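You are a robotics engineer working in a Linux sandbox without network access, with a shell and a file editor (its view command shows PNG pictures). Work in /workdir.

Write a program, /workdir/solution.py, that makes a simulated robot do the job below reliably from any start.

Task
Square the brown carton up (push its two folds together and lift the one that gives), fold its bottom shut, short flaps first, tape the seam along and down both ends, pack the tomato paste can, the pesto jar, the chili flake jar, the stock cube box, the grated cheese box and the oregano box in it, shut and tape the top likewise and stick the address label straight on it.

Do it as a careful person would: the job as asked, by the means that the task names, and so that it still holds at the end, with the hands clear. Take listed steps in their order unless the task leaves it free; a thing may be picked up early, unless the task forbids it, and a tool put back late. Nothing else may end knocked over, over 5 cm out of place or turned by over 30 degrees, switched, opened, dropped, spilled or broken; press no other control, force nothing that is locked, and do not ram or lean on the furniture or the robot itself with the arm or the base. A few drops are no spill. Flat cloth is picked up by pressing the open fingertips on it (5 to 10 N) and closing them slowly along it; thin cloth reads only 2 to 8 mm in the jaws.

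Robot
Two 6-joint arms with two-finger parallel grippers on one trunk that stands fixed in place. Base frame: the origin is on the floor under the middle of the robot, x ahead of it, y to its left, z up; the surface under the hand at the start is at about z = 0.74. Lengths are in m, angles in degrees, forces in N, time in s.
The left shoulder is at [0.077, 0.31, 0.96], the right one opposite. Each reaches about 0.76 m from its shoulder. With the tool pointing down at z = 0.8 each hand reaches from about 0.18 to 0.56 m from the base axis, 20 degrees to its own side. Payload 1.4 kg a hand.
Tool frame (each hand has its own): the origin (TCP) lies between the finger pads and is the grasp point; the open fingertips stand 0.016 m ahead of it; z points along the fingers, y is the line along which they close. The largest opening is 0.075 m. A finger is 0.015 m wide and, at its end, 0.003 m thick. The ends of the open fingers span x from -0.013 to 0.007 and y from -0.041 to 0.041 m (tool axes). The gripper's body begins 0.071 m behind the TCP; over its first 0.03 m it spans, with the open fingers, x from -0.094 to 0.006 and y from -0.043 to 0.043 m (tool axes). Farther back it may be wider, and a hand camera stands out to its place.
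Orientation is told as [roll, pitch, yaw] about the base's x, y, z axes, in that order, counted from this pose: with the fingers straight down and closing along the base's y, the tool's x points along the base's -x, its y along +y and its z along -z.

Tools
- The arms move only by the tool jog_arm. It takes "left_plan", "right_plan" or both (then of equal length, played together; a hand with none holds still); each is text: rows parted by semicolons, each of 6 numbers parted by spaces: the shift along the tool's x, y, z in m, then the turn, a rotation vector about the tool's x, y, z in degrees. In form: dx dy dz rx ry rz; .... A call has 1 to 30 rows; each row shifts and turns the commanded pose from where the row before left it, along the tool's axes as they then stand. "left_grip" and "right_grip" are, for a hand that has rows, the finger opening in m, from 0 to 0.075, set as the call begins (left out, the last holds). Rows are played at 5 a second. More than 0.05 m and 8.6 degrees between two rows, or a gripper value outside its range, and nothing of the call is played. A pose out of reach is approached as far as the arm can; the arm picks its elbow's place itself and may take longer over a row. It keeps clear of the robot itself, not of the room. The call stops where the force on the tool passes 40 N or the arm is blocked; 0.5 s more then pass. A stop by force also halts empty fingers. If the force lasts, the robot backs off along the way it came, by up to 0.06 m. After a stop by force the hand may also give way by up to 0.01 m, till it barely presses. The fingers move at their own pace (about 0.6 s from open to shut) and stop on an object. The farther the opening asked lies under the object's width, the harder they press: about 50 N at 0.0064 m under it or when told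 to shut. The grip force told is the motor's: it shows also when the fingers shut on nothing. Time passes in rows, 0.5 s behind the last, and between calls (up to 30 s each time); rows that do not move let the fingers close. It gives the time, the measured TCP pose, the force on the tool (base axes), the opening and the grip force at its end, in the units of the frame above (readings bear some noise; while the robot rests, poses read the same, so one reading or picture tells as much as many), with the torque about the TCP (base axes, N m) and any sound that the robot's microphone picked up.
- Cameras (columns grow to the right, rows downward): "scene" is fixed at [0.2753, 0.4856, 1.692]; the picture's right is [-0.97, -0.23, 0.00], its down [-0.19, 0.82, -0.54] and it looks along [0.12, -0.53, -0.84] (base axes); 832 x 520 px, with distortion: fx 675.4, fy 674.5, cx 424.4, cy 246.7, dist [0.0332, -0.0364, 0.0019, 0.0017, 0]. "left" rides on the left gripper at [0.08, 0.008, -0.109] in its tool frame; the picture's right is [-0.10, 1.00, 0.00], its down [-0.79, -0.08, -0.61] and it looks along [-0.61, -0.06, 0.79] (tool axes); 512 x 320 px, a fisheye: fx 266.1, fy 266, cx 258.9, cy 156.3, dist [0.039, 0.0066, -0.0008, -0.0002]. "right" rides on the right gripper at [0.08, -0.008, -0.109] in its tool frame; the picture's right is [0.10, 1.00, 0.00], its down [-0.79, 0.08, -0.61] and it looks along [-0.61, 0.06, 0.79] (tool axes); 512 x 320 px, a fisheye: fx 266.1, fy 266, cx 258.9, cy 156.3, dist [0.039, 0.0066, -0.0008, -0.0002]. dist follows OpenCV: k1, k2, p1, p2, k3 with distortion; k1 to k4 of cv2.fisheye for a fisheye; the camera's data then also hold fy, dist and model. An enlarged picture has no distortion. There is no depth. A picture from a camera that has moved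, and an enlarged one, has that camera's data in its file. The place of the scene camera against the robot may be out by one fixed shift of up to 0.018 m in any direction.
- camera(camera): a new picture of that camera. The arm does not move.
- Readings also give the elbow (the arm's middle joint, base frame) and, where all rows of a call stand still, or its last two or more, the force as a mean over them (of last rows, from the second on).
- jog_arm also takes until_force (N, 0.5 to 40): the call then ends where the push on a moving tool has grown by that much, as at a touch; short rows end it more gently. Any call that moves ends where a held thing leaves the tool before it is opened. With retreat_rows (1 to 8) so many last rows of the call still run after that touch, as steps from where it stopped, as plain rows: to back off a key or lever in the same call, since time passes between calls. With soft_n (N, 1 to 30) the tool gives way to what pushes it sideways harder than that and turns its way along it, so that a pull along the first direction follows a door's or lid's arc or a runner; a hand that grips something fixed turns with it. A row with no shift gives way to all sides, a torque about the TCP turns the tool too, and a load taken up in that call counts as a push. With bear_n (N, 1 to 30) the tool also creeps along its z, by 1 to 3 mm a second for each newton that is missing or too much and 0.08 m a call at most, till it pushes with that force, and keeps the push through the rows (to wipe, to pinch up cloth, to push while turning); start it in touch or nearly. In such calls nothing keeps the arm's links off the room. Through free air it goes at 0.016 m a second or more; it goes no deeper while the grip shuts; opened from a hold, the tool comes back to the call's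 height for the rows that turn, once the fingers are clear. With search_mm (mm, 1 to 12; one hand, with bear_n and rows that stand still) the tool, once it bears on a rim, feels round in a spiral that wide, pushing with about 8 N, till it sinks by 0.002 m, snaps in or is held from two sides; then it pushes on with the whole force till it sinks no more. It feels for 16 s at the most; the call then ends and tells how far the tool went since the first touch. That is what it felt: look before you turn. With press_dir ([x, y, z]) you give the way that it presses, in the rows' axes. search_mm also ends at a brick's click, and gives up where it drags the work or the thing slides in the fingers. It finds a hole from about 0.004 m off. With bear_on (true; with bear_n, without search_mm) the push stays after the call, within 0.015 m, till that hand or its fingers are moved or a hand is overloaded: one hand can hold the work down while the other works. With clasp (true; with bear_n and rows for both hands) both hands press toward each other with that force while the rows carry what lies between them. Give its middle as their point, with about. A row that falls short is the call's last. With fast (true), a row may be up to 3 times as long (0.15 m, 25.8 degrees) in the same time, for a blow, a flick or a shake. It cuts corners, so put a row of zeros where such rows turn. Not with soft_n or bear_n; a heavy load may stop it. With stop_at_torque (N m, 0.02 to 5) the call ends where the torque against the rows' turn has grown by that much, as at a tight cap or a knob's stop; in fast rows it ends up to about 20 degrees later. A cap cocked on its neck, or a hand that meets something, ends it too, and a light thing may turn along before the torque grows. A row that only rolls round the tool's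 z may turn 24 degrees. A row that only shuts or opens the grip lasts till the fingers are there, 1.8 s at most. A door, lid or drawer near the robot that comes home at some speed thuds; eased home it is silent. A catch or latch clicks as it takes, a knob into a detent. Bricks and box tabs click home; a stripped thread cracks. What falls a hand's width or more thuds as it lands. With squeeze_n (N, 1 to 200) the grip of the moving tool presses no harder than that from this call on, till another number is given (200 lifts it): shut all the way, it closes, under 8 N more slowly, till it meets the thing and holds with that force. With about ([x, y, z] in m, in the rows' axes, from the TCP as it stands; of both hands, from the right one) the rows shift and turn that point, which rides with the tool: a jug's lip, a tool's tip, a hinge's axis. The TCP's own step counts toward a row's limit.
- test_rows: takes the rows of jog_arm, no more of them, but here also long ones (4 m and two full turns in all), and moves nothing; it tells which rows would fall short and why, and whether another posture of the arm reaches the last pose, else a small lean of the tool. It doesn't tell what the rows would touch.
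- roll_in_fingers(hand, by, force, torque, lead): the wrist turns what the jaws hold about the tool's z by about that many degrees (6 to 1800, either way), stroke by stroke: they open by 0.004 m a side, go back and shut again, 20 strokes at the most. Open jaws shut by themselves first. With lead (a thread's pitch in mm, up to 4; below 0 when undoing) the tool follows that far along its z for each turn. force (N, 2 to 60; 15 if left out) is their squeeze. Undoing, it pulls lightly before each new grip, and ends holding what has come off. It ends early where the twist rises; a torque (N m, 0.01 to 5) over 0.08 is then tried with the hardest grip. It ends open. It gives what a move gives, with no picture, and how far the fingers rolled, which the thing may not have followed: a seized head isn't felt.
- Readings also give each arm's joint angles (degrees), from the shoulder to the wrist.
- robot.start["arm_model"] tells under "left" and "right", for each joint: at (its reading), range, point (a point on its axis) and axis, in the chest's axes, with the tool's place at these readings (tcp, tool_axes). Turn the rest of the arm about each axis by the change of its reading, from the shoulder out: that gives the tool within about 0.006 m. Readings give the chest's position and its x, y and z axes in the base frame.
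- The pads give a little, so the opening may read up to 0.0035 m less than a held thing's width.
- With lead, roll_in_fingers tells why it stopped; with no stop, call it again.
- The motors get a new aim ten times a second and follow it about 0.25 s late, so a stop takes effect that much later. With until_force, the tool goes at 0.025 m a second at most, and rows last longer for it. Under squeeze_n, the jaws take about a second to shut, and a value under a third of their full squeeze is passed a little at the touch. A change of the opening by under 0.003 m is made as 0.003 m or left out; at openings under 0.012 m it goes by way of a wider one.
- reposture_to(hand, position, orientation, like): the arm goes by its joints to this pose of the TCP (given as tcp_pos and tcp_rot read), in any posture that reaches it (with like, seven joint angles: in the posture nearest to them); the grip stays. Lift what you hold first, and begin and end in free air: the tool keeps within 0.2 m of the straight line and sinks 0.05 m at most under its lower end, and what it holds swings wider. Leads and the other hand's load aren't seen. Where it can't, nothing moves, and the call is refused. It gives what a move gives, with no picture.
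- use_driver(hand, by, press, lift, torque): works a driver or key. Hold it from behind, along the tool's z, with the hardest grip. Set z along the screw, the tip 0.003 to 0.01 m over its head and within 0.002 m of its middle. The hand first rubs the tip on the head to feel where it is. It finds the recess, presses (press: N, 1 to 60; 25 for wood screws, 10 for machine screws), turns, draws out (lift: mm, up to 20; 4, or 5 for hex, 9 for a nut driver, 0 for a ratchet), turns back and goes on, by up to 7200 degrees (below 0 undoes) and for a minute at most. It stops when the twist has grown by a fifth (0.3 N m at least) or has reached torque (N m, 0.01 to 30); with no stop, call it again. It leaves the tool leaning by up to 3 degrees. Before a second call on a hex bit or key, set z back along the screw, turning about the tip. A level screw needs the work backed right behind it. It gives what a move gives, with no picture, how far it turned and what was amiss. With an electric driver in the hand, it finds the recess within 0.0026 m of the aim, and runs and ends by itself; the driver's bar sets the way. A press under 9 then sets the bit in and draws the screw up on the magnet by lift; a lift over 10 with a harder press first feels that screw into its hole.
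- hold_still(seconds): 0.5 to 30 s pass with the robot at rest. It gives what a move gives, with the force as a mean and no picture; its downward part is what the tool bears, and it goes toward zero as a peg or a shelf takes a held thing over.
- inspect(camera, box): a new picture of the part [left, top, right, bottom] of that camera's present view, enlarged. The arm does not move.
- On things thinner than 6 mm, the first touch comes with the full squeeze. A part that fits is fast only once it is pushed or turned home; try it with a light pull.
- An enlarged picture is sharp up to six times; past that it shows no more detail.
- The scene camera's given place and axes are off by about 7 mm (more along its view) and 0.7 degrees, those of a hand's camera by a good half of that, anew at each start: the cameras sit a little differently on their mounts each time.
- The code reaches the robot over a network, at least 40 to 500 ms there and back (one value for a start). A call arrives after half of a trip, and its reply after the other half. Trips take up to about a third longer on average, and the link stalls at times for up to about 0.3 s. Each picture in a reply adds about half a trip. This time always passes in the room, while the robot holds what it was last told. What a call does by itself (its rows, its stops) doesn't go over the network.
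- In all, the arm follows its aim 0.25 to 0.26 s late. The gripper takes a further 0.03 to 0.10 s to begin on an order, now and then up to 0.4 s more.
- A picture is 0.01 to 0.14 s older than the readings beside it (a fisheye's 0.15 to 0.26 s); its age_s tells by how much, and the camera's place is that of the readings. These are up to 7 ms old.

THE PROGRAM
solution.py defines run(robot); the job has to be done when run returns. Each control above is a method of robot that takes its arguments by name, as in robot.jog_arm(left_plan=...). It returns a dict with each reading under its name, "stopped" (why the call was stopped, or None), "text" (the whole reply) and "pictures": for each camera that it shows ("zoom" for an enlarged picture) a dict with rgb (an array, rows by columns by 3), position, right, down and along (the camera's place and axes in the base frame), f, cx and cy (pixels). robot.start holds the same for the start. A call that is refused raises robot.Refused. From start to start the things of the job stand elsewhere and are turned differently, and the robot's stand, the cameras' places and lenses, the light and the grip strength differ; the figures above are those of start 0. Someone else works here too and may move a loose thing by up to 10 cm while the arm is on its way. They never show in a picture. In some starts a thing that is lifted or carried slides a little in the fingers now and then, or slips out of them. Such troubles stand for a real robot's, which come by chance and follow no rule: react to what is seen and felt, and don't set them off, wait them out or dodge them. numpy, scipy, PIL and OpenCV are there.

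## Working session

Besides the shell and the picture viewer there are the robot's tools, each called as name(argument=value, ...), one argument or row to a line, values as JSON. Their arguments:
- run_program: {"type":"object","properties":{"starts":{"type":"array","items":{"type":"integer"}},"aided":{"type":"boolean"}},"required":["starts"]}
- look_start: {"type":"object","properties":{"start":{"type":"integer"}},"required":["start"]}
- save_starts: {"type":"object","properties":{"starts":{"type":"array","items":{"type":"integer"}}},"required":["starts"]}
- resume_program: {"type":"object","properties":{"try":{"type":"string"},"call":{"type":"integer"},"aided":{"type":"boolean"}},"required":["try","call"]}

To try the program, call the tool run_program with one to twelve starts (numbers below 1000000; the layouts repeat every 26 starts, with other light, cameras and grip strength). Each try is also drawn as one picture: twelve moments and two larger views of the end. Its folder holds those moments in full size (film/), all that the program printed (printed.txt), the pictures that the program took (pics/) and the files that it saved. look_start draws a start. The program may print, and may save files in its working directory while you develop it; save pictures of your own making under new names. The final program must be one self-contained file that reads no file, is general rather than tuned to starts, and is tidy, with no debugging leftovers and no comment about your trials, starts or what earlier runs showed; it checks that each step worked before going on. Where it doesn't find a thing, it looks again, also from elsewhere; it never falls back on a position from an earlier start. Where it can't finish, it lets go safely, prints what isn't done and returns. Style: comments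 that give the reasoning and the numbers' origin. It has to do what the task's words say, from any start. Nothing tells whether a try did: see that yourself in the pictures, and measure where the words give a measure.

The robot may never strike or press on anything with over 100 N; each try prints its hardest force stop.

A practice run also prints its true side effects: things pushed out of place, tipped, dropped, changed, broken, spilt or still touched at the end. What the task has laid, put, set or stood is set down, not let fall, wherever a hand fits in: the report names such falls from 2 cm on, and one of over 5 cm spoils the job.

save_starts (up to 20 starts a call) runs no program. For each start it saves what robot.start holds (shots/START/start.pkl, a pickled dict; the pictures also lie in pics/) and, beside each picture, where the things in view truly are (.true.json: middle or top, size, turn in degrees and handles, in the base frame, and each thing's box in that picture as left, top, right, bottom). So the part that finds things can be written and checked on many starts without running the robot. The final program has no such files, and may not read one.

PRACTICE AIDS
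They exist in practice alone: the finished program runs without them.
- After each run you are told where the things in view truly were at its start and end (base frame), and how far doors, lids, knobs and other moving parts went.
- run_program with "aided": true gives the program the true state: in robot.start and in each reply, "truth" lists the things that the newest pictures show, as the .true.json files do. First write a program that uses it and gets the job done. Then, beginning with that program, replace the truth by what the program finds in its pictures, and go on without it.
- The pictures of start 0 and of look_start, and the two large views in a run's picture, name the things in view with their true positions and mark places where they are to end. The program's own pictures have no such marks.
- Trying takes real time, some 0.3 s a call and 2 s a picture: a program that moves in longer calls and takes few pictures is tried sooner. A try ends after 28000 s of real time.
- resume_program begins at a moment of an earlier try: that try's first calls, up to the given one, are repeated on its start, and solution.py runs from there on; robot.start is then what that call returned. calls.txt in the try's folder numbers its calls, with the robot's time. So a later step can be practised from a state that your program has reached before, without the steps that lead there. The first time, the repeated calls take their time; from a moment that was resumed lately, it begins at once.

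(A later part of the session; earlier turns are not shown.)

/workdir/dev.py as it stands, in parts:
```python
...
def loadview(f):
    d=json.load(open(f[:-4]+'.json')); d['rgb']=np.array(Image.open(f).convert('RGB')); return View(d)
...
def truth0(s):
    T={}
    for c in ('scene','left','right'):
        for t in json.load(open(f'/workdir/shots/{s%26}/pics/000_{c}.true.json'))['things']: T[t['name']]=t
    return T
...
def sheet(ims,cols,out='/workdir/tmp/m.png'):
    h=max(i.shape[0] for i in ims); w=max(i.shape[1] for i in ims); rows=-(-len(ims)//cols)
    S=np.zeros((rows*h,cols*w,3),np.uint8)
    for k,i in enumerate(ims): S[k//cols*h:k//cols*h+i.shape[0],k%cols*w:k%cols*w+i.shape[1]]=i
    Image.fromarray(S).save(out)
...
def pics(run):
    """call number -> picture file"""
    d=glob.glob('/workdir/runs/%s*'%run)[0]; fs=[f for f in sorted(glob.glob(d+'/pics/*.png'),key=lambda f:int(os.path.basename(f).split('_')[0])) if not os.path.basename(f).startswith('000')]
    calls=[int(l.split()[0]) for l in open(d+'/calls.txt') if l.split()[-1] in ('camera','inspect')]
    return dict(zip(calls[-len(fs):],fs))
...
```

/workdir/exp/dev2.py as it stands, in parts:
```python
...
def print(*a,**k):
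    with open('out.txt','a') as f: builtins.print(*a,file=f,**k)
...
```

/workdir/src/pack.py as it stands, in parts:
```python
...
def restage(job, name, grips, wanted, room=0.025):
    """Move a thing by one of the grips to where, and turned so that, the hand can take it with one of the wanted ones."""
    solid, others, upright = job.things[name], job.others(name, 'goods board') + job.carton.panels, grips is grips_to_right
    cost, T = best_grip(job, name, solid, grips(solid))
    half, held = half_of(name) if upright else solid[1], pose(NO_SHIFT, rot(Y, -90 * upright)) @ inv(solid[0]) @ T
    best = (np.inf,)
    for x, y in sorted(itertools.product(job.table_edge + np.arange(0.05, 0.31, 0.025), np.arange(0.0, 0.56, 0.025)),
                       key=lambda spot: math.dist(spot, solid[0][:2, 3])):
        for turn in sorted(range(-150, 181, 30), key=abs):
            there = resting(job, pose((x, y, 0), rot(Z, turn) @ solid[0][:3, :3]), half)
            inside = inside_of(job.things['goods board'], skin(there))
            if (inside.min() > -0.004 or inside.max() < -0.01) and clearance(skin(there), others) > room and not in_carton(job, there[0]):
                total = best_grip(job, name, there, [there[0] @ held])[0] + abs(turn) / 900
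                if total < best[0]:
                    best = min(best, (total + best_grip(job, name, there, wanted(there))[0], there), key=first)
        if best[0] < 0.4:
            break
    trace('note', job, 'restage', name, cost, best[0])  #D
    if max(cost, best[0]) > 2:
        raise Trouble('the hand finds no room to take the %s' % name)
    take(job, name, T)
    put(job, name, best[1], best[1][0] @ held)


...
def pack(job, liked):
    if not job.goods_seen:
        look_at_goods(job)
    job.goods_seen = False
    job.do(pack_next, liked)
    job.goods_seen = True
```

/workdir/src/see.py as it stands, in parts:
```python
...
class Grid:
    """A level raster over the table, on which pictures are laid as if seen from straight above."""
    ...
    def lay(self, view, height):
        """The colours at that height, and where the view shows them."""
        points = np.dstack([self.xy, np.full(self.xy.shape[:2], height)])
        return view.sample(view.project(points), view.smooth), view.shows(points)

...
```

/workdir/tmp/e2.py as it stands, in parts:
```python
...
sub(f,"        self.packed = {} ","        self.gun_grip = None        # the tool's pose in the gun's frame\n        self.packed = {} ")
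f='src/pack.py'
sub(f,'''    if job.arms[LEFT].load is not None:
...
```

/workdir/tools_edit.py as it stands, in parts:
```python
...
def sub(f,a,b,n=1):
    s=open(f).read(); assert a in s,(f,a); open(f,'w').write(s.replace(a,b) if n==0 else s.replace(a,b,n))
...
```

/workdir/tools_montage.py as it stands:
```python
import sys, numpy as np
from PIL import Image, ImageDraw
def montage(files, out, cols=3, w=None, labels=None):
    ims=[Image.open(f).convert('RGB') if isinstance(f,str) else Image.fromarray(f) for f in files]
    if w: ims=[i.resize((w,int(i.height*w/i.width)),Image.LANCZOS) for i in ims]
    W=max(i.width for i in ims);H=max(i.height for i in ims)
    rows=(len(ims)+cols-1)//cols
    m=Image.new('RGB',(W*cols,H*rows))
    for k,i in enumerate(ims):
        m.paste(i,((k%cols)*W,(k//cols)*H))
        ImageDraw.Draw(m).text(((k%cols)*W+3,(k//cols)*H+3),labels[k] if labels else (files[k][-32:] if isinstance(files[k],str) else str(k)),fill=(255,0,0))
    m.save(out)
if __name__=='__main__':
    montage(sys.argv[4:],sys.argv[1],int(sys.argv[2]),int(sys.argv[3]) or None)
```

View /workdir/tmp/m.png

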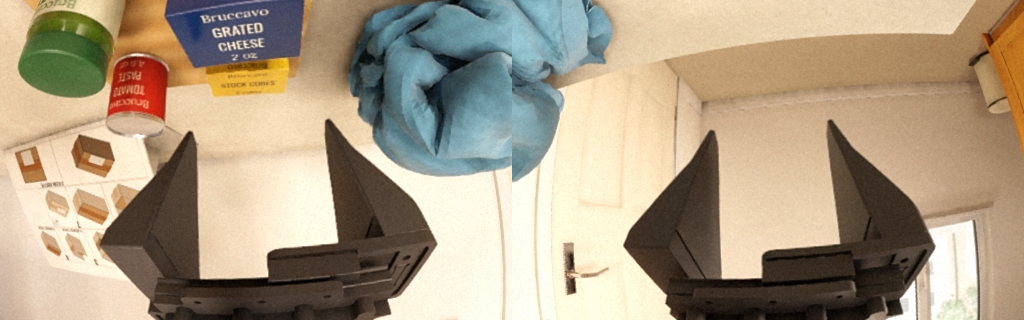

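```bash
cd /workdir && cat > tmp/a.py <<'E'
exec(open('/workdir/dev.py').read())
import pickle
print(list(truth0(2)))
for c in (365,367,369,371,373,375):
    P=pics('109_start106')
    if c in P: print(c,loadview(P[c]).T[:3,3])
for n in range(26):
    try: T=truth0(n)
    except Exception as e: print(n,e); continue
    g=lambda k:(np.round(T[k]['centre'][:2],3) if k in T else None)
    print(n,[ (k[:12],g(k).tolist()) for k in T if any(w in k for w in('shirt','cloth','board','table','towel'))])
E
python3 tmp/a.py; cat src/goods.py
```

```text
['brown carton', 'tomato paste can', 'brown carton inside', 'pesto jar', 'chili flake jar', 'stock cube box', 'grated cheese box', 'oregano box', 'address label', 'brown carton front bottom flap', 'brown carton left bottom flap', 'brown carton back bottom flap', 'brown carton right bottom flap', 'brown carton left wall', 'brown carton back wall', 'brown carton left top flap']
365 [0.4552 0.3539 0.8829]
0 []
1 []
2 []
3 []
4 []
5 []
6 [('goods board', [0.41, 0.332])]
7 []
8 []
9 [('goods board', [0.459, 0.267])]
10 [('goods board', [0.44, 0.337])]
11 []
12 [('goods board', [0.461, 0.323])]
13 []
14 []
15 [('goods board', [0.49, 0.309])]
16 [('goods board', [0.48, 0.249])]
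17 []
18 []
19 [('goods board', [0.556, 0.313])]
20 []
21 []
22 []
23 [('goods board', [0.359, 0.336])]
24 [('goods board', [0.415, 0.26])]
25 []


# Size (mm; no width: round), the colour of the top, and the slot in the carton: mm along and across from
# its middle, turn of the thing and lean of the hand (degrees), and the grip's shift along the thing (mm).
# Between the upright flaps the hand has only 10 mm to spare; this order and these slots are what leaves
# it most room, by a search over the models of hand, carton and goods.
GOODS = {'stock cube box': ((66, 42, 30), YELLOW, (-70, -32, 13, 35, 18)),
         'grated cheese box': ((60, 45, 58), BLUE, (-73, 30, -4, 35, 15)),
         'tomato paste can': ((53, 0, 62), METAL, (69, -42, -33, -20, 4)),
         'pesto jar': ((54, 0, 66), GREEN, (46, 30, 18, -12, 4)),
         'oregano box': ((56, 36, 50), WHITE, (4, -28, 3, 7, -4)),
         'chili flake jar': ((42, 0, 70), ORANGE, (-12, 27, -3, 6, 4))}
# The colours of the round ones in five bands from foot to lid.
BANDS = {'tomato paste can': (RED,) * 5, 'pesto jar': (OLIVE, WHITE, WHITE, OLIVE, GREEN), 'chili flake jar': (AMBER, AMBER, AMBER, RUST, AMBER)}
FLOOR = TABLE + 2 * BOARD           # inside the carton


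def half_of(name):
    return np.array(GOODS[name][0]) / 2000


def toppled(name):
    """Its half sizes in each way that it can topple.  A can or jar then counts as a box, with x towards its lid."""
    a, b, c = half_of(name)
    return [vec(a, c, b), vec(max(b, c), min(b, c), a)] if b else [vec(c, a, a)]


def rolls(name, half):
    return half_of(name)[1] == 0 and half[1] > 0


def looks(name, half, foot):
    """The top to look for.  The can's lid only mirrors the room, so it is also known by its red side."""
    (length, width, height), top = 2 * half, GOODS[name][1]
    return [part(0, 0, foot + height, length, width, top)] + [part(0, 0, foot + 0.01, length, 0, RED)] * (top == METAL)


def banded(views, name, middles, lids):
    """For a can or jar with these middles and its lid in these directions: how well the views show its colours on it, and not beside it."""
    radius, _, half = half_of(name)
    one = unit(np.cross(lids, (0.1, 0.2, 1)))
    normals = np.stack([math.cos(a) * one + math.sin(a) * np.cross(lids, one) for a in np.radians(range(0, 360, 20))], 1)
    on, beside = np.zeros((2, 2, len(middles)))

    def add(total, view, along, out, colour, weight):
        pixels = view.project((middles + along * lids)[:, None] + out * normals)
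        weight = weight * view.visible(pixels)
        total += (weight * likeness(view.sample(pixels, view.smooth), colour)).sum(1), weight.sum(1)

    for view in views:
        sight = unit(view.T[:3, 3] - middles)
        facing, end_on = (normals * sight[:, None]).sum(2), (lids * sight).sum(1)[:, None]
        if GOODS[name][1] == METAL:
            add(beside, view, half * np.sign(end_on), 0.7 * radius, RED, 0.7 * np.abs(end_on))
        else:
            add(on, view, half, 0.7 * radius, GOODS[name][1], np.maximum(end_on, 0))
        for along, colour in zip(np.linspace(-0.85, 0.85, 5) * half, BANDS[name]):
            add(on, view, along, radius, colour, np.maximum(facing, 0))
            add(beside, view, along, radius + 0.005, colour, (np.abs(facing) < 0.2) * (colour != WHITE))
        for end, colour in ((-1, BANDS[name][0]), (1, BANDS[name][-1])):
            add(beside, view, end * (half + 0.005), radius + 0.002, colour, 0.5 * (end * end_on * facing < 0))
    return on[0] / (on[1] + 10) - beside[0] / (beside[1] + 10)


def fit_bands(views, name, solid):
    """Score and solid of the can or jar that fits best near this one, upright or lying as it is."""
    T, half = solid
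    tries = CHANCE.normal(size=(600, 3)) * (1, 1, 8)
    for spread in (0.3, 0.15, 0.07, 0.0):
        middles, turns = T[:3, 3] + tries * (0.012, 0.012, 0), np.radians(20 * tries[:, 2])
        scores = banded(views, name, middles, np.column_stack([np.cos(turns), np.sin(turns), 0 * turns]) if half[1] else np.tile(Z, (len(tries), 1)))
        best = np.argsort(-scores)[:8]
        tries = np.vstack([tries[best], np.repeat(tries[best], 25, 0) + spread * CHANCE.normal(size=(200, 3))])
    return scores[best[0]], (pose(middles[best[0]], rot(Z, math.degrees(turns[best[0]]))), half)


def inside_of(solid, points):
    """How far inside a solid's outline on the table the points lie; negative outside."""
    points = np.atleast_2d(points)[:, :3]
    return -distances(np.column_stack([points, np.zeros(len(points))]), [(solid[0], solid[1] + Z)])


def in_carton(job, T):
    return job.carton.turns == 3 and inside_of(box(job.carton.middle, (WIDTH, LENGTH, 0), job.carton.place[2]), T[:3, 3]) > 0


def contents(job):
    return [(job.carton.T @ F, half) for F, half in job.packed.values()]


def resting(job, T, half):
    """A solid at the place of T: on the board, on the table, or on the carton's floor."""
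    beside = 'goods board' in job.things and inside_of(job.things['goods board'], T[:3, 3]) < 0
    foot = FLOOR if in_carton(job, T) else TABLE if beside else BOARD_TOP
    return shifted(T, (foot + half[2] - T[2, 3]) * Z), half


def locate(job, name, views, low, high, taken):
    """Score and solid of the likeliest way in which the thing rests there.  Unless something fell, that is upright."""
    def fit(half, foot, low, high, taken=()):
        parts = looks(name, half, foot)
        score, T = find(views, parts, low, high, range(0, 180 if half[1] else 1, 10), taken)
        T, half = resting(job, refine(views, parts[:1], T)[0], half)
        return score, (shifted(T, (foot - FLOOR) * Z * (foot > BOARD_TOP)), half)

    best, ways = fit(half_of(name), BOARD_TOP, low, high, taken), (half_of(name), *toppled(name))
    if best[0] < 0.45 and 'goods board' in job.things:
        best = max(best, fit(half_of(name), TABLE, low, high, taken), key=first)
    if job.fall is not None or best[0] < (0.2 if name in BANDS else 0.35) or name in job.things and np.any(job.things[name][1] != half_of(name)):
        # In the carton it may lie on one of the goods that are packed.
        tops = [(T, FLOOR + 2 * below[2]) for T, below in contents(job) if job.taken and job.taken[0] == name]
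        if name in BANDS:
            grid = Grid(low, high, 0.004)
            colour = cv2.GaussianBlur(evidence(views, grid, BOARD_TOP + 0.03, BANDS[name][-1])[2], (0, 0), 3)
            peaks = (colour == cv2.dilate(colour, np.ones((15, 15)))) & grid.clear_of(taken)
            guesses = [resting(job, pose((*spot, 0)), half) for spot in grid.xy[peaks][np.argsort(-colour[peaks])[:3]] for half in ways]
            guesses += [(pose((*T[:2, 3], foot + half[2])), half) for T, foot in tops for half in ways]
            fits = [fit_bands(views, name, guess) for guess in guesses]
            trace('note', job, 'bands', name[:5], [float(f[0]) for f in fits])  #D
            score, (T, half) = best = max(fits, key=first)
            if not rolls(name, half):
                best = score, fit(half, T[2, 3] - half[2], T[:2, 3] - 0.012, T[:2, 3] + 0.012)[1]
        else:
            others = [fit(half, foot, low, high, taken) for half in ways[1:] for foot in (BOARD_TOP, TABLE)]
            others += [fit(half, foot, T[:2, 3] - 0.03, T[:2, 3] + 0.03) for T, foot in tops for half in ways]
            trace('note', job, 'locate', name[:5], float(best[0]), [float(o[0]) for o in others])  #D
            best = max(best, *((0.85 * score, solid) for score, solid in others), key=first)
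    trace('found', job, name, best[0], best[1][0])  #D
    return best


def find_goods(job, views, low, high):
    """The goods that are not yet packed; the pale ones last, when the others' places are ruled out."""
    taken = contents(job)
    for name in sorted(set(GOODS) - set(job.packed), key=lambda n: (GOODS[n][1] == WHITE, GOODS[n][1] == METAL, n)):
        job.things[name] = job.search(LEFT, name, views, area(low, high, TABLE + 0.05), lambda: locate(job, name, views, low, high, taken), 0.25)
        taken.append(job.things[name])
    # A heap of blue cloth lies somewhere behind the board.  It is about 0.22 wide and 0.08 high.
    grid = Grid((0.25, 0.2), (0.9, 0.8), 0.01)
    blue = cv2.erode(evidence(views, grid, TABLE + 0.03, CLOTH)[2], None) > 0.4
    if blue.sum() > 15:
        job.things['cloth'] = pose((*grid.xy[blue].mean(0), TABLE + 0.04)), vec(0.11, 0, 0.04)


def look_at_goods(job):
    """Find them anew, up to 0.12 m from where they were or 0.2 m from where one fell."""
    places = np.array([job.things[name][0][:2, 3] for name in GOODS if name not in job.packed])
    low, high = places.min(0) - 0.12, places.max(0) + 0.12
    views = job.look(LEFT, area(low, high, TABLE + 0.05), 3, (0, -0.2, -1))
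    if job.fall is not None:
        middle = job.carton.middle[:2]
        views += job.look(LEFT, area(middle - (0.07, 0.1), middle + (0.07, 0.1), FLOOR + 0.04), 2, distance=0.33)
        views += job.look(LEFT, area(job.fall - 0.15, job.fall + 0.15, TABLE + 0.03), 2, earlier=views)
        low, high = np.min([low, job.fall - 0.2, middle - 0.13], 0), np.max([high, job.fall + 0.2, middle + 0.13], 0)
    trace('goods', job, views, low, high)  #D
    find_goods(job, views, np.maximum(low, (job.table_edge, -1)), high)


def glance(views, name, solid, reach):
    T, half = solid
    if rolls(name, half):
        score, (found, _) = fit_bands(views, name, solid)
        trace('glance', None, 'roll', score, found[:3, 3] - T[:3, 3])  #D
        return found if score > 0.25 and np.linalg.norm(found[:3, 3] - T[:3, 3]) < 1.5 * reach else None
    return confirm(views, looks(name, half, T[2, 3] - half[2]), T, reach, range(-10, 11, 5) if half[1] else (0,))
```

```bash
cd /workdir && cat src/find.py; cat tmp/q5.py; cat par2.sh; cat dry.py
```

```text
# Colours as the cameras show them: log red / green, log blue / green and log green, then the spread of each.
RED, WHITE, DARK, WOOD = (1.15, -0.27, 4, 0.35, 0.3, 1), (0.08, -0.1, 5.4, 0.13, 0.15, 0.4), (0.1, -0.05, 4.1, 0.15, 0.15, 0.5), \
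    (0.27, -0.47, 5.05, 0.1, 0.18, 0.5)
YELLOW, GREEN, ORANGE, BLUE = (0.15, -1.2, 5.4, 0.15, 0.55, 0.4), (-0.34, -0.55, 4.7, 0.2, 0.25, 0.6), \
    (0.46, -1.15, 5.05, 0.16, 0.4, 0.4), (-0.1, 0.45, 4.3, 0.2, 0.3, 0.9)
OLIVE, RUST, AMBER = (-0.15, -0.75, 4.7, 0.15, 0.3, 0.4), (0.82, -0.95, 4.45, 0.15, 0.3, 0.4), (0.52, -1.35, 4.9, 0.15, 0.4, 0.5)
METAL, CLOTH = (0.18, -0.2, 5.2, 0.2, 0.25, 0.6), (-0.6, 0.15, 4.8, 0.25, 0.2, 0.8)


def likeness(rgb, colour):
    r, g, b = np.moveaxis(np.log(rgb + 8), -1, 0)
    return np.exp(-0.5 * (((np.stack([r - g, b - g, g], -1) - colour[:3]) / colour[3:]) ** 2).sum(-1))


def part(x, y, top, length, width, colour=None):
    """A flat top in its thing's frame; with no width a disc, with no length a mere edge."""
    return (pose((x, y, top)), vec(length, width, 0) / 2), colour


def evidence(views, grid, height, colour):
    """What the views agree on at that height: edges (their direction as a doubled angle) and that colour."""
    maps, weights = 0.0, 0.0
    for view in views:
        rgb, visible = grid.lay(view, height)
        gx, gy = (cv2.Sobel(np.log(rgb + 8), -1, a, b, scale=0.125) for a, b in ((0, 1), (1, 0)))
        xx, xy, yy = (gx * gx).sum(2), (gx * gy).sum(2), (gy * gy).sum(2)
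        strength = xx + yy + 0.05 ** 2
        away = np.linalg.norm(grid.xy - view.T[:2, 3], axis=2) ** 2 + (view.T[2, 3] - height) ** 2
        weight = cv2.erode(visible.astype(np.uint8), None) * (view.T[2, 3] - height) / away ** 2
        maps = maps + weight * np.array([(xx - yy) / strength, 2 * xy / strength, likeness(rgb, colour) if colour else 0 * xx])
        weights = weights + weight
    return (maps / (weights + 1.0)).astype(np.float32)


def find(views, parts, low, high, angles=(0,), taken=(), cell=0.002):
    """Score (edges times colour, 1 at best) and pose of a thing whose origin lies between low and high."""
    size = max(np.linalg.norm(T[:2, 3]) + np.linalg.norm(half) for (T, half), _ in parts) + 2 * cell
    grid, n = Grid(np.subtract(low, size), np.add(high, size), cell), int(size / cell)
    maps = [evidence(views, grid, T[2, 3], colour) for (T, _), colour in parts]
    allowed = np.all((grid.xy >= low) & (grid.xy <= high), -1) & grid.clear_of(taken)
    best = (-np.inf, None)
    for angle in angles:
        score = 0.0
        for ((T, half), colour), layers in zip(parts, maps):
            points, out = ring(half, cell / 2)
            cells = np.rint((points + T[:3, 3]) @ rot(Z, angle)[:2].T / cell).astype(int) + n
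            doubled = 2 * (np.arctan2(out[:, 1], out[:, 0]) + math.radians(angle))
            kernels = np.zeros((3, 2 * n + 1, 2 * n + 1), np.float32)
            for kernel, values in zip(kernels, (np.cos(doubled), np.sin(doubled))):
                np.add.at(kernel, tuple(cells.T), values / len(cells))
            cv2.fillConvexPoly(kernels[2], cv2.convexHull(cells[:, ::-1].astype(np.int32)), 1)
            kernels[2] /= kernels[2].sum()
            cosines, sines, filled = (cv2.filter2D(m, -1, k) for m, k in zip(layers, kernels))
            score = score + (cosines + sines) * (np.sqrt(np.abs(filled)) if colour else 1) / len(parts)
        i = np.unravel_index(np.argmax(np.where(allowed, score, -np.inf)), allowed.shape)
        best = max(best, (score[i], pose((*grid.xy[i], 0), rot(Z, angle))), key=first)
    return best


def refine(views, parts, T):
    """The pose fitted to the tops' edges (its z is how much higher they lie), and the share of edges found."""
    def moved(x):
        return pose(T[:3, 3] + x[:3], rot(Z, x[3]) @ T[:3, :3])

    x, hits, counts = fit_outline(views, lambda x: ([(moved(x) @ F, half) for (F, half), _ in parts], [v.T for v in views]),
                               np.zeros(4), (0.004, 0.004, 0.003, 4), (4, 3), any_edge, rims)
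    return moved(x), max(hits / counts)


def confirm(views, parts, T, reach, turns=(0,)):
    """The pose within `reach` of T at which the views show the parts; None if they do not, or better farther off."""
    (score, found), (rival, _) = (find(views, parts, T[:2, 3] - r, T[:2, 3] + r, yaw_of(T) + np.array(turns)) for r in (reach, 0.035))
    trace('glance', None, '%d' % (100 * rival), score, found[:3, 3] - T[:3, 3])  #D
    return shifted(found, T[2, 3] * Z) if score > max(0.22, 0.85 * rival) else None
exec(open('/workdir/dry.py').read())
def trace(what,job,*a):
    if what=='note' and a[0]=='restage': print('RS',a[1][:4],'%.1f %.1f;'%a[2:])
_take=take
def take(job,name,T):
    w=width_in(job.things[name],T)
    if w>0.058: print('WIDE',name[:4],'%.0f'%(1000*w))
    _take(job,name,T)
def go(job):
    job.things.pop('clutter',None); job.carton=Carton((job.table_edge+0.07,0.05,0),3,90.0,{(w,BOTTOM):90.0 for w in WALLS})
    job.carton=next(job.places([(job.table_edge+0.06,0.05,0)])); through(job,9,14)
dry(go)
#!/bin/bash
export OMP_NUM_THREADS=1; cd /workdir; f=$1; shift
python3 $f 0 "$@" > tmp/a.txt 2>&1 & python3 $f 1 "$@" > tmp/b.txt 2>&1; wait; cat tmp/a.txt tmp/b.txt | sort -n -s -k1,1
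# dry run header: the real steps, routes and reach checks, with no robot and all sensing taken as fine
import re
_src=open('/workdir/off.py').read()
SENSED=['the fingertips met no carton','a fingertip has missed its fold','neither fold gives','the carton has slipped','the fingers have missed']
def _open(f):
    s=open(f).read()
    for m in SENSED: s=re.sub(r"raise Trouble\('%s.*"%m,'pass',s)
    return s
exec(_src.replace("compile(open(f'/workdir/src/{_f}.py').read()","compile(_open(f'/workdir/src/{_f}.py')"))
def _follow(self,aims,grips=None,*a,**k):
    for h,g in (grips or {}).items(): self.arms[h].grip=self.arms[h].gap=g
    for h,q in aims.items(): self.arms[h].aim=q[-1]
    self.n=getattr(self,'n',0)+1
Bot.play=lambda s,a,g=None,**k:_follow(s,a,g); Bot.follow=_follow; Bot.wait=lambda s,t:None; Bot.picture=lambda s,*a:type("V",(),{})()
_tool=Arm.tool
Arm.tool=lambda self,q=None,error=None: self.goal.T if q is None and hasattr(self,'goal') else _tool(self,q,error)
Arm.holds=lambda s,w:True
def fit_carton(views,guess,*a): return 99,0.9,guess
find_gun=find_label=find_goods=lambda *a:None
def glance(views,name,solid,reach): return solid[0]
def label_near(views,edge,*a): return 1,edge
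def find(*a): return 1,None
def confirm(v,p,T,*a): return T
_look=Job.look
is_sealed=lambda job,end:min(job.carton.angle(w,end) for w in LONG)>80
Job.look=lambda s,h,p,count=1,*a,**k:_look(s,h,p,1,*a,**k)
_play=Bot.follow
def _f2(self,aims,grips=None,*a,**k):
    _play(self,aims,grips)
    for h,g in (grips or {}).items():
        if g==0 and k.get('squeeze_n'): self.arms[h].gap=0.022 if h==RIGHT else 0.045
Bot.follow=_f2
NOTE={'slide','tumble'}
def trace(what,job,*a):
    if what=='note' and a[0]=='restage': print('RS',a[1][:4],'%.1f %.1f;'%a[2:]); return
    if what=='note' and a[0] in('slot','other slot'): print('%.1f'%a[1]); return
    if what=='note' and a[0] in('over','label seen'): return
    if what=='note' and (a[0] in NOTE or len(a)==3 and isinstance(a[2],float) and np.shape(a[1])==(3,)):
        print(*['(%d,%d,%d)'%tuple(np.rint(x*[100,100,1])) if isinstance(x,np.ndarray) else '%.2f'%x if isinstance(x,float) else x[:6] for x in (a[0],a[-2],a[-1])],end='; ')
_print=print
def print(*a,**k): _print(*a,**{'end':' ',**k})
def through(job,a=1,b=99):
    job.bot.robot.Refused=KeyError; del_=job.things.pop('clutter',None)
    for i,(name,done,attempt) in list(enumerate(stages(job)))[a:b+1]:
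        if not accomplish(job,done,attempt): print('GAVE UP',name); return
def dry(steps,layouts=None):
    for n in (layouts or [int(a) for a in sys.argv[2:]] or LAY)[int(sys.argv[1])::2]:
        job=lay(n); t0=time.time(); print(n)
        for h,arm in job.arms.items(): arm.goal=Key(parked(h))
        try: steps(job)
        except Trouble as t: print('TROUBLE',t)
        except Exception: import traceback; print(' | '.join(l.strip()[:110] for l in traceback.format_exc().splitlines() if '^' not in l)[-330:])
        print('%.0fs'%(time.time()-t0),end='\n',flush=True)
import pickle,glob,types
class _U(pickle.Unpickler):
    def persistent_load(self,p): return globals()[p[2:]]
def ck(run,stage):
    for f in glob.glob('/workdir/runs/%s/ck_*.pkl'%run):
        job=_U(open(f,'rb')).load()
        if job.stage==stage:
            job.bot.robot=types.SimpleNamespace(Refused=KeyError); job.__dict__.setdefault('doubted',{}); job.__dict__.setdefault('setbacks',[]); job.__dict__.setdefault('taken',None); job.__dict__.setdefault('fall',None); job.packed={n:(F if isinstance(F,tuple) else (F,half_of(n))) for n,F in job.packed.items()}; return job
from PIL import Image
def pics(run):
    d=glob.glob('/workdir/runs/%s*'%run)[0]; fs=[f for f in sorted(glob.glob(d+'/pics/*.png'),key=lambda f:int(os.path.basename(f).split('_')[0])) if not os.path.basename(f).startswith('000')]
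    calls=[int(l.split()[0]) for l in open(d+'/calls.txt') if l.split()[-1] in ('camera','inspect')]
    return dict(zip(calls[-len(fs):],fs))
def view_at(job,run,call):
    f=pics(run)[call]; d=json.load(open(f[:-4]+'.json')); d['rgb']=np.array(Image.open(f).convert('RGB')); V=View(d)
    V.hand=LEFT if 'left' in os.path.basename(f) else RIGHT; arm=job.arms[V.hand]; q=inverse(V.hand,V.T@inv(arm.mount))
    V.q=q+FLEX*weight_torques(V.hand,q); V.T=arm.camera(V.q); V.hide(arm_balls(V.hand,arm.tool(V.q),OPEN)); V.screens=[]
    return V
```

```bash
cd /workdir && cat > tmp/a.py <<'E'
exec(open('/workdir/dev.py').read())
ims=[]
for n in range(26):
    V=loadview('/workdir/shots/%d/pics/000_scene.png'%n)
    g=Grid((0.1,-0.05),(1.0,0.95),0.005); rgb,vis=g.lay(V,0.74); im=(rgb*vis[...,None]).astype(np.uint8)[::-1,::-1].copy()
    for y in (0.4,0.6,0.8): c=int((0.95-y)/0.005); im[:8,c]=(255,0,0); im[-8:,c]=(255,0,0)
    cv2.putText(im,str(n),(2,24),0,0.5,(255,255,0)); ims.append(im)
sheet(ims,7)
E
python3 tmp/a.py
```

```text
(no output)
```

View /workdir/tmp/m.png

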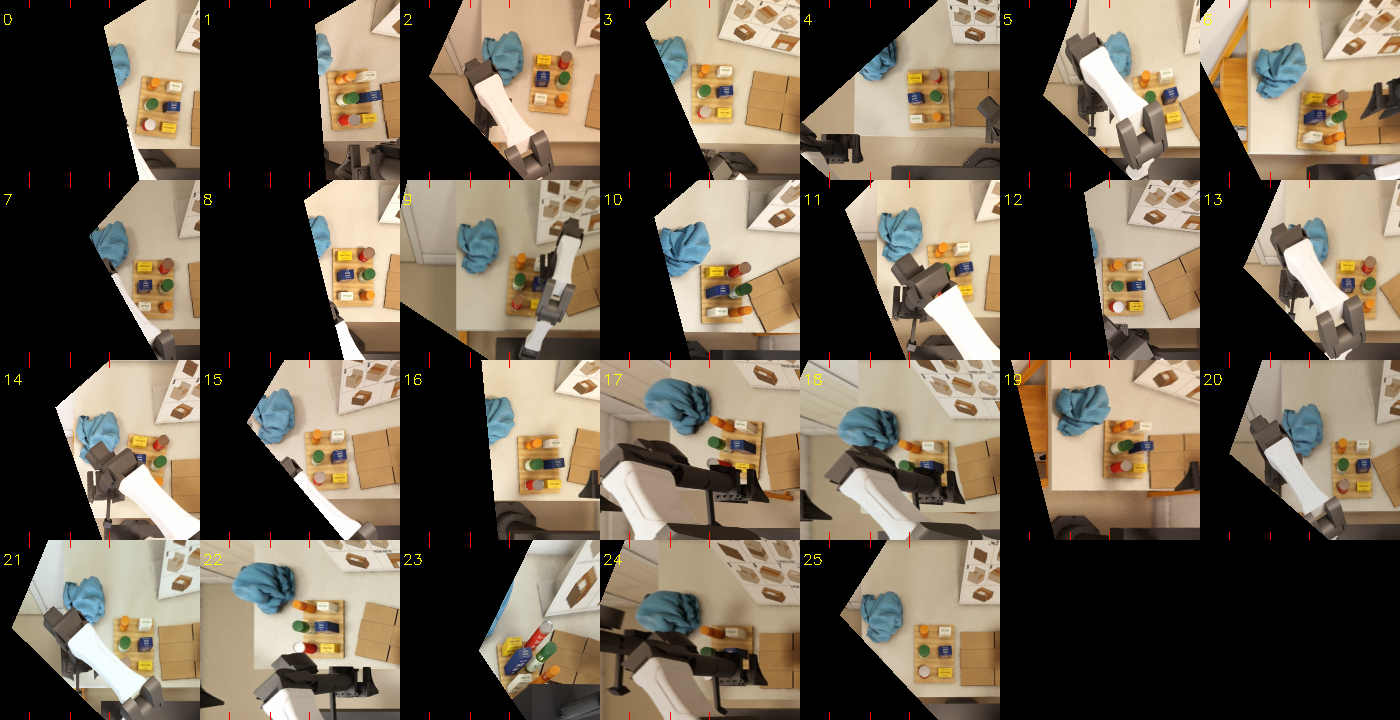

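```bash
cd /workdir && python3 - <<'E'
from tools_edit import *
sub('src/pack.py',"""    best = (np.inf,)
    for x, y in sorted(itertools.product(job.table_edge + np.arange(0.05, 0.31, 0.025), np.arange(0.0, 0.56, 0.025)),
                       key=lambda spot: math.dist(spot, solid[0][:2, 3])):
""","""    # The table ends about 0.35 m to the left of the board's middle: keep 0.1 m short of that.
    spots = itertools.product(job.table_edge + np.arange(0.05, 0.31, 0.025), np.arange(0.0, job.things['goods board'][0][1, 3] + 0.25, 0.025))
    best = (np.inf,)
    for x, y in sorted(spots, key=lambda spot: math.dist(spot, solid[0][:2, 3])):
""")
E
time ./par2.sh tmp/q5.py | cut -c1-200
```

```text
0 RS oreg 0.0 0.2; 17s
1 RS oreg 0.0 0.2; RS chil 0.0 0.0; 17s
2 RS stoc 1.4 0.5; WIDE stoc 66 RS grat 0.1 0.2; WIDE grat 60 RS toma 0.2 0.4; 23s
3 RS stoc 0.0 0.0; RS oreg 0.0 0.0; RS chil 0.0 0.3; 19s
4 RS stoc 0.6 0.5; WIDE stoc 66 22s
5 RS oreg 0.0 0.1; 17s
6 14s
7 15s
8 RS stoc 0.7 0.5; WIDE stoc 66 RS toma 0.0 0.2; 22s
9 13s
10 15s
11 RS oreg 0.0 0.2; RS chil 0.0 0.0; 17s
12 16s
13 17s
14 RS stoc 0.4 0.1; 17s
15 RS oreg 0.0 0.1; RS chil 0.0 0.1; 17s
16 RS oreg 0.0 0.1; 16s
17 RS oreg 0.0 0.3; RS chil 0.0 0.1; 19s
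18 15s
19 RS oreg 0.0 0.1; RS chil 0.0 0.1; 19s
20 RS oreg 0.0 0.1; 16s
21 15s
22 RS oreg 0.0 0.1; RS chil 0.0 0.1; 19s
24 14s
real	3m32.326s
user	6m41.638s
sys	0m0.481s
```

```bash
cd /workdir && cat src/main.py src/label.py
```

```text
def stages(job):
    """The job in order: each step's name, a check whether it is done, and a try at it.

    The places named (x, y, phi) are the middles of the regions in which the arms reach all that the step needs.
    """
    def rests(turns):
        return lambda: job.carton.turns == turns

    def folded(walls, end, angle):
        return lambda: min(job.carton.angle(wall, end) for wall in walls) > angle

    def lane(x):
        return [(x, job.carton.place[1], 0)]

    def by_the_goods():
        return [(job.table_edge + 0.06, 0.05, 0)]

    return [
        ('find the things', lambda: 'clutter' not in job.things, lambda: survey(job)),
        ('open the carton', lambda: job.carton.shear > 45, lambda: job.do(opening, lane(0.5))),
        ('stand it bottom up', rests(1), lambda: turn_on(job, [(0.42, -0.06, 0)])),
        ('square it', lambda: abs(job.carton.shear - 90) < 7, lambda: job.do(twist_square, [(0.42, -0.06, 0)])),
        # The short flaps have to spring back to about level, or the long ones would jam on them.
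        ('fold the short bottom flaps', folded(SHORT, BOTTOM, 78), lambda: job.do(fold, [(0.42, -0.06, 0)], SHORT, BOTTOM, 147)),
        ('fold the long bottom flaps', folded(LONG, BOTTOM, 42), lambda: job.do(fold, [(0.45, -0.11, 36)], LONG, BOTTOM, 90)),
        ('tape the bottom', lambda: is_sealed(job, BOTTOM), lambda: seal(job, BOTTOM, [(0.47, -0.12, 30), (0.46, -0.11, 10), (0.48, -0.07, 38)])),
        ('lay it on its back', rests(2), lambda: turn_on(job, lane(0.52))),
        ('stand it on its bottom', rests(3), lambda: turn_on(job, by_the_goods())),
        *(('pack the ' + name, lambda name=name: name in job.packed, lambda: pack(job, by_the_goods())) for name in GOODS),
        ('fold the short top flaps', folded(SHORT, TOP, 55), lambda: job.do(fold, [(0.42, -0.06, 22)], SHORT, TOP, 107)),
        ('fold the long top flaps', folded(LONG, TOP, 42), lambda: job.do(close_top, [(0.44, -0.06, 26)])),
        ('tape the top', lambda: is_sealed(job, TOP), lambda: seal(job, TOP, [(0.5, -0.135, 8), (0.535, -0.08, 18)])),
        ('put the tape gun back', lambda: job.gun_home is None, lambda: return_gun(job)),
        ('stick the label on', lambda: job.label_skew is not None, lambda: label_carton(job, [(0.48, -0.1, 0)]))]


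def empty_hands(job):
    """Put what a hand still carries back where it was taken."""
    if job.arms[LEFT].weight:
        name, T = job.taken
        put(job, name, job.things[name], T)
    if job.arms[RIGHT].weight:
        lay_gun_back(job)


def tried(job, action):
    """The action's result, or None after a mishap.  A ValueError comes from a fit that had nothing to go on."""
    try:
        return bool(action())
    except (Trouble, job.bot.robot.Refused, ValueError) as trouble:
        print('Backing off:', trouble)
        if isinstance(trouble, ValueError): print('FAILED', traceback.format_exc()[-400:])  #D
        return None


def accomplish(job, done, attempt):
    """Try a step till it is seen to be done; after a mishap get clear and see how the carton stands."""
    def one_try():
        if outcome is None:
            job.withdraw()
            if 'clutter' not in job.things:
                job.look_at_carton()
            empty_hands(job)
        if done():
            return True
        attempt()
        return done()

    outcome, job.setbacks = False, []
    for _ in range(7):
        outcome = tried(job, one_try)
        if outcome:
            return True
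        if job.carton:
            job.setbacks.append(job.carton.place)
    return False


def run(robot):
    job = Job(robot)
    todo = stages(job)
    while todo and accomplish(job, *todo[0][1:]):
        del todo[0]
    if todo:
        tried(job, job.withdraw)
        tried(job, lambda: empty_hands(job))
    tried(job, lambda: job.park(*HANDS))
    if todo:
        print('Not done:', ', '.join(name for name, _, _ in todo))
    else:
        print('All done; the label lies %.0f degrees off straight.' % job.label_skew)


LABEL_LENGTH, LABEL_WIDTH, LABEL_HEIGHT = 0.114, 0.076, TABLE + 0.075
BITE = 0.012                        # of the 0.02 that overhang the feeder's bar
# The pinched edge's way along and over the label: in to it and, peeling, up and back.
TO_LABEL, PEEL = ((-0.035, 0.015), (-0.025, 0), (-0.02, 0), (-0.008, 0), (0, 0)), ((-0.002, 0.02), (-0.012, 0.035), (-0.03, 0.06), (-0.05, 0.1))
# The label is stiff, and shutting jaws tilt its end to their own slant: so they shut by steps as they rise with it.
PINCH, PINCH_GAPS = ((0.001, 0.004), (0.002, 0.009), (0.003, 0.012)), (0.013, 0.007, 0.0)
# Likewise over its place on the carton.  It hangs from the fingers, and its far end takes hold at 0.075.
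LAYING = ((0.035, 0.11), (0.035, 0.095), (0.035, 0.085), (0.034, 0.075), (0.026, 0.06), (0.017, 0.045), (0.01, 0.03), (0.006, 0.018))
AWAY = ((-0.01, 0.02), (-0.03, 0.03), (-0.04, 0.06))


def pinches(edge, way, pitch, twist):
    """Keys with the label between the fingertips; `edge` is the middle of its near edge, x along it."""
    R = edge[:3, :3] @ rot(Y, pitch) @ rot(Z, -twist) @ np.column_stack([Y, Z, X])
    return [key_at(apply(edge, (x + BITE, 0, z)), R, TIP) for x, z in way]


def label_place(carton):
    """As on the instruction card: lengthwise in the middle of the near long flap."""
    return pose(carton.middle + (HALF[2] + 0.001) * Z - LABEL_LENGTH / 2 * carton.along - 0.042 * carton.across, rot(Z, carton.place[2] + 90))


def label_near(views, edge, reach, angles=(0,)):
    """Score and pose of the label, looked for round the one with that edge."""
    middle = apply(edge, (LABEL_LENGTH / 2, 0, 0))
    return find(views, [part(0, 0, middle[2], LABEL_LENGTH, LABEL_WIDTH, WHITE)], middle[:2] - reach, middle[:2] + reach, yaw_of(edge) + np.array(angles))


def peel_label(job, pitch, twist):
    bot, taking = job.bot, pinches(job.label, TO_LABEL, pitch, twist)
    job.travel({RIGHT: taking[0].T}, {RIGHT: 0.022}, rest=2)
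    bot.steer({RIGHT: taking[1:]}, step=0.01)
    trim = apply(job.arms[RIGHT].goal.T, TIP) - apply(taking[-1].T, TIP)
    for key, gap in zip(pinches(shifted(job.label, trim), PINCH, pitch, twist), PINCH_GAPS):
        bot.move({RIGHT: [key]})
        bot.close(RIGHT, gap)
    job.arms[RIGHT].load = np.zeros((0, 4))
    bot.move({RIGHT: pinches(job.label, PEEL, pitch, twist)}, step=0.006)


def stick_label(job, carton):
    """The right hand peels the label off and lays it; the left pins it down and then presses it on all along."""
    bot, left, right, place = job.bot, job.arms[LEFT], job.arms[RIGHT], label_place(carton)

    def ease(keys, gap, solids):
        return min(min(right.margin(key) / 10, clearance(arm_balls(RIGHT, key.T, gap), solids) / 0.005, 1) for key in keys)

    def stance(pitch, twist):
        return min(ease(pinches(job.label, TO_LABEL[::4] + PEEL[-1:], pitch, twist), 0.022, job.around('label', 'feeder') + carton.panels),
                   ease(pinches(place, LAYING[::7] + AWAY[1:], 35, twist), 0.012, job.around() + carton.panels)) - abs(twist) / 200

    merit, pitch, twist = max(((stance(*option), *option) for option in itertools.product((32, 38, 26), (0, 10, 20, 30, -10, -20))), key=first)
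    yield merit
    laying = pinches(place, LAYING, 35, twist)
    touches = [Touch(apply(place, (x, 0, 0)), -Z, -7 * Z, carton.panels) for x in (0.07, 0.05, 0.025, 0.008, 0.1)]
    touches[0].avoid = arm_balls(RIGHT, laying[-1].T, 0.012)
    (pin, *dabs), merit = fingertip_keys(left, touches, job.around())
    yield merit
    yield
    trace('note', job, 'label', pitch, twist)  #D
    job.park(LEFT)
    if right.load is None:
        peel_label(job, pitch, twist)
    right.load = np.array([(*apply(inv(right.goal.T), apply(right.goal.T, (0, 0, 0.035)) - drop * Z), 0.03) for drop in (0, 0.04)])
    job.travel({RIGHT: laying[0].T}, rest=2)
    right.load = right.load[:0]
    bot.steer({RIGHT: laying[1:]}, step=0.01)
    bot.travel({LEFT: eased(pin, 0.03 * Z).T}, job.everything(), {LEFT: 0.0})
    bot.move({LEFT: [eased(pin, -0.002 * Z), pin]}, step=0.008)
    right.load = None
    bot.move({RIGHT: [right.goal]}, {RIGHT: 0.012}, rest=3)
    bot.move({RIGHT: pinches(place, AWAY, 35, twist)}, step=0.005)
    job.park(RIGHT)
    for dab in dabs:
        bot.move({LEFT: [eased(left.goal), eased(left.goal, 0.015 * Z), eased(dab, 0.015 * Z), eased(dab, -0.002 * Z), dab]}, step=0.008)
    bot.move({LEFT: [eased(left.goal), eased(left.goal, 0.04 * Z)]})
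    job.park(LEFT)
def label_carton(job, liked):
    """Stick the label on, unless an earlier try has left it there, and see how straight it lies."""
    def on_carton():
        place = label_place(job.carton)
        views = job.look(RIGHT, apply(place, [(x, y, 0) for x in (0, 0.114) for y in (-0.04, 0.04)]), 2, distance=0.26)
        score, T = label_near(views, place, 0.05, range(-30, 31, 2))
        trace('note', job, 'label seen', score, wrap(yaw_of(T) - yaw_of(place), 180))  #D
        job.label_skew = abs(wrap(yaw_of(T) - yaw_of(place), 180)) if score > 0.3 else None

    if job.arms[RIGHT].load is None:
        points = apply(job.label, [(x, y, 0) for x in (0, 0.057, 0.114) for y in (-0.05, 0.05)])
        try:
            find_label(job, job.look(RIGHT, points, 2, distance=0.26), points[:, :2].mean(0) - 0.13, points[:, :2].mean(0) + 0.13)
        except Trouble:
            return on_carton()
    job.do(stick_label, liked)
    job.look_at_carton()
    on_carton()
```

```bash
cd /workdir && sed -n '/== 7 /,/== 8 /p' runs/109_start101/out.txt | cut -c1-200; echo; sed -n '/== 5 /,/== 6 /p' runs/109_start100/out.txt | cut -c1-400; sed -n '/== 17 /,$p' runs/109_start100/out.txt | cut -c1-300; sed -n '/== 17 /,$p' runs/109_start101/out.txt | cut -c1-300; ls runs/109_start100
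```

```text
== 7 lay it on its back: call 274 t 636 cpu 63
274 tip_over (0.517,-0.124,20.2) 0.0459
274 tumble (0.517,-0.124,20.2) (0.271,0.06,0) 0.0459
   ! 277 left hand out of reach, approached as far as the arm can row 15 (row 15: the arm would meet the robot's body; short by 0.021 m and 3.0 degrees)
Backing off: left hand out of reach, approached as far as the arm can
288 LOOK96 130,125,-72 k2 516,-120,21 sh88 90,90,90,90/-1,3,1,-2 
288 tip_over (0.516,-0.12,20.6) 0
Backing off: the arms find no way to do it
298 LOOK93 125 k2 516,-123,20 sh88 90,90,90,90/-2,-1,3,0 
298 tip_over (0.516,-0.123,20.4) -0.0234
Backing off: the arms find no way to do it
310 LOOK95 125 k2 517,-121,20 sh89 90,90,90,90/-1,1,1,0 
310 tip_over (0.517,-0.121,20.5) 0
Backing off: the arms find no way to do it
322 LOOK90 95 k2 517,-121,21 sh88 90,90,90,90/-1,-0,1,-1 
322 tip_over (0.517,-0.121,20.6) -0.00967
Backing off: the arms find no way to do it
334 LOOK94 122 k2 517,-121,20 sh89 90,90,90,90/-0,2,1,-0 
334 tip_over (0.517,-0.121,20.5) 0
334 slide (0.411,0.03,42) 0.0108
338 felt {-0.00126 -0.00105}
345 LOOK89 84,83 k2 411,28,41 sh88 90,90,90,90/0,1,1,-1 
345 tip_over (0.411,0.0277,41.1) 0.504
345 tumble (0.411,0.0277,41.1) (0.291,0.06,0) 0.504
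349 pinch right 2.6 (-2.05,-0.00353,0.0713)
356 pinch right 2.6 (2.57,2.86,4.36)
362 pinch left 2.6 (1.25,0.157,-0.535)
367 pinch right 2.6 (-0.261,-2.75,1.26)
373 LOOK88 98,-23,-73 k3 286,62,0 sh89 90,90,90,90/-2,-1,1,-1 
== 8 stand it on its bottom: call 373 t 1022 cpu 228

== 5 fold the long bottom flaps: call 158 t 378 cpu 49
[tape 71]162 tape (0.495,-0.113,36.7) 0.95
[glance 72 72 d-1,1]239 LOOK87 76,132 k1 553,-79,40 sh93 53,88,54,90/-1,0,1,-1 
[tape 70]244 tape (0.553,-0.0792,39.8) 0.9
[glance 73 73 d1,3]Backing off: the right hand is held up at [ 0.58 -0.11  0.94]
293 LOOK88 43,105 k1 484,-139,23 sh92 54,86,53,90/1,-0,1,-1 
[tape 73]297 tape (0.484,-0.139,23.1) 0.644
[glance 69 70 d1,3]<363 snap>374 LOOK87 92,34 k1 487,-144,22 sh92 90,90,90,90/1,-0,0,-0 
376 tape end 1 (0.846)
379 tape end 1 (0.453)
== 6 tape the bottom: call 380 t 835 cpu 63
== 17 tape the top: call 775 t 1675 cpu 108
[label 57 e1,-3]779 stick_label (0.535,-0.0787,16.7) 0.9
779 label 32 20
816 LOOK88 88 k3 535,-79,16 sh92 90,90,90,90/90,90,90,90 
820 label seen 0.79928446 0
== 19 stick the label on: call 820 t 1776 cpu 110
END
== 17 tape the top: call 725 t 1802 cpu 265
[label 61 e2,2]729 stick_label (0.533,-0.0526,18.6) 0.9
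729 label 32 20
766 LOOK89 76 k3 532,-54,18 sh88 90,90,90,90/90,90,90,90 
770 label seen 0.8163355 0
== 19 stick the label on: call 770 t 1899 cpu 267
END
calls.txt
ck_1010.00_0.4403.pkl
ck_1062.90_0.3867.pkl
ck_108.40_0.3014.pkl
ck_1111.40_0.4244.pkl
ck_1155.10_0.3603.pkl
ck_1238.00_0.4239.pkl
ck_1323.30_0.3688.pkl
ck_1376.20_0.3249.pkl
ck_1473.50_0.3409.pkl
ck_1675.10_0.3024.pkl
ck_169.10_0.4292.pkl
ck_1776.20_0.4427.pkl
ck_241.60_0.3487.pkl
ck_299.20_0.3788.pkl
ck_377.80_0.3710.pkl
ck_834.90_0.3033.pkl
ck_859.00_0.4966.pkl
ck_932.70_0.3945.pkl
film
film.png
out.txt
over_0444.pkl
over_0467.pkl
over_0490.pkl
over_0512.pkl
over_0553.pkl
over_0594.pkl
pics
printed.txt
solution.py
views_0071_carton.pkl
views_0103_carton.pkl
views_0124_carton.pkl
views_0136_carton.pkl
views_0158_carton.pkl
views_0239_carton.pkl
views_0293_carton.pkl
views_0374_carton.pkl
views_0392_carton.pkl
views_0424_carton.pkl
views_0444_over.pkl
views_0467_over.pkl
views_0490_over.pkl
views_0512_over.pkl
views_0553_over.pkl
views_0594_over.pkl
views_0627_carton.pkl
views_0638_carton.pkl
views_0677_carton.pkl
views_0692_carton.pkl
views_0769_carton.pkl
views_0816_carton.pkl
```

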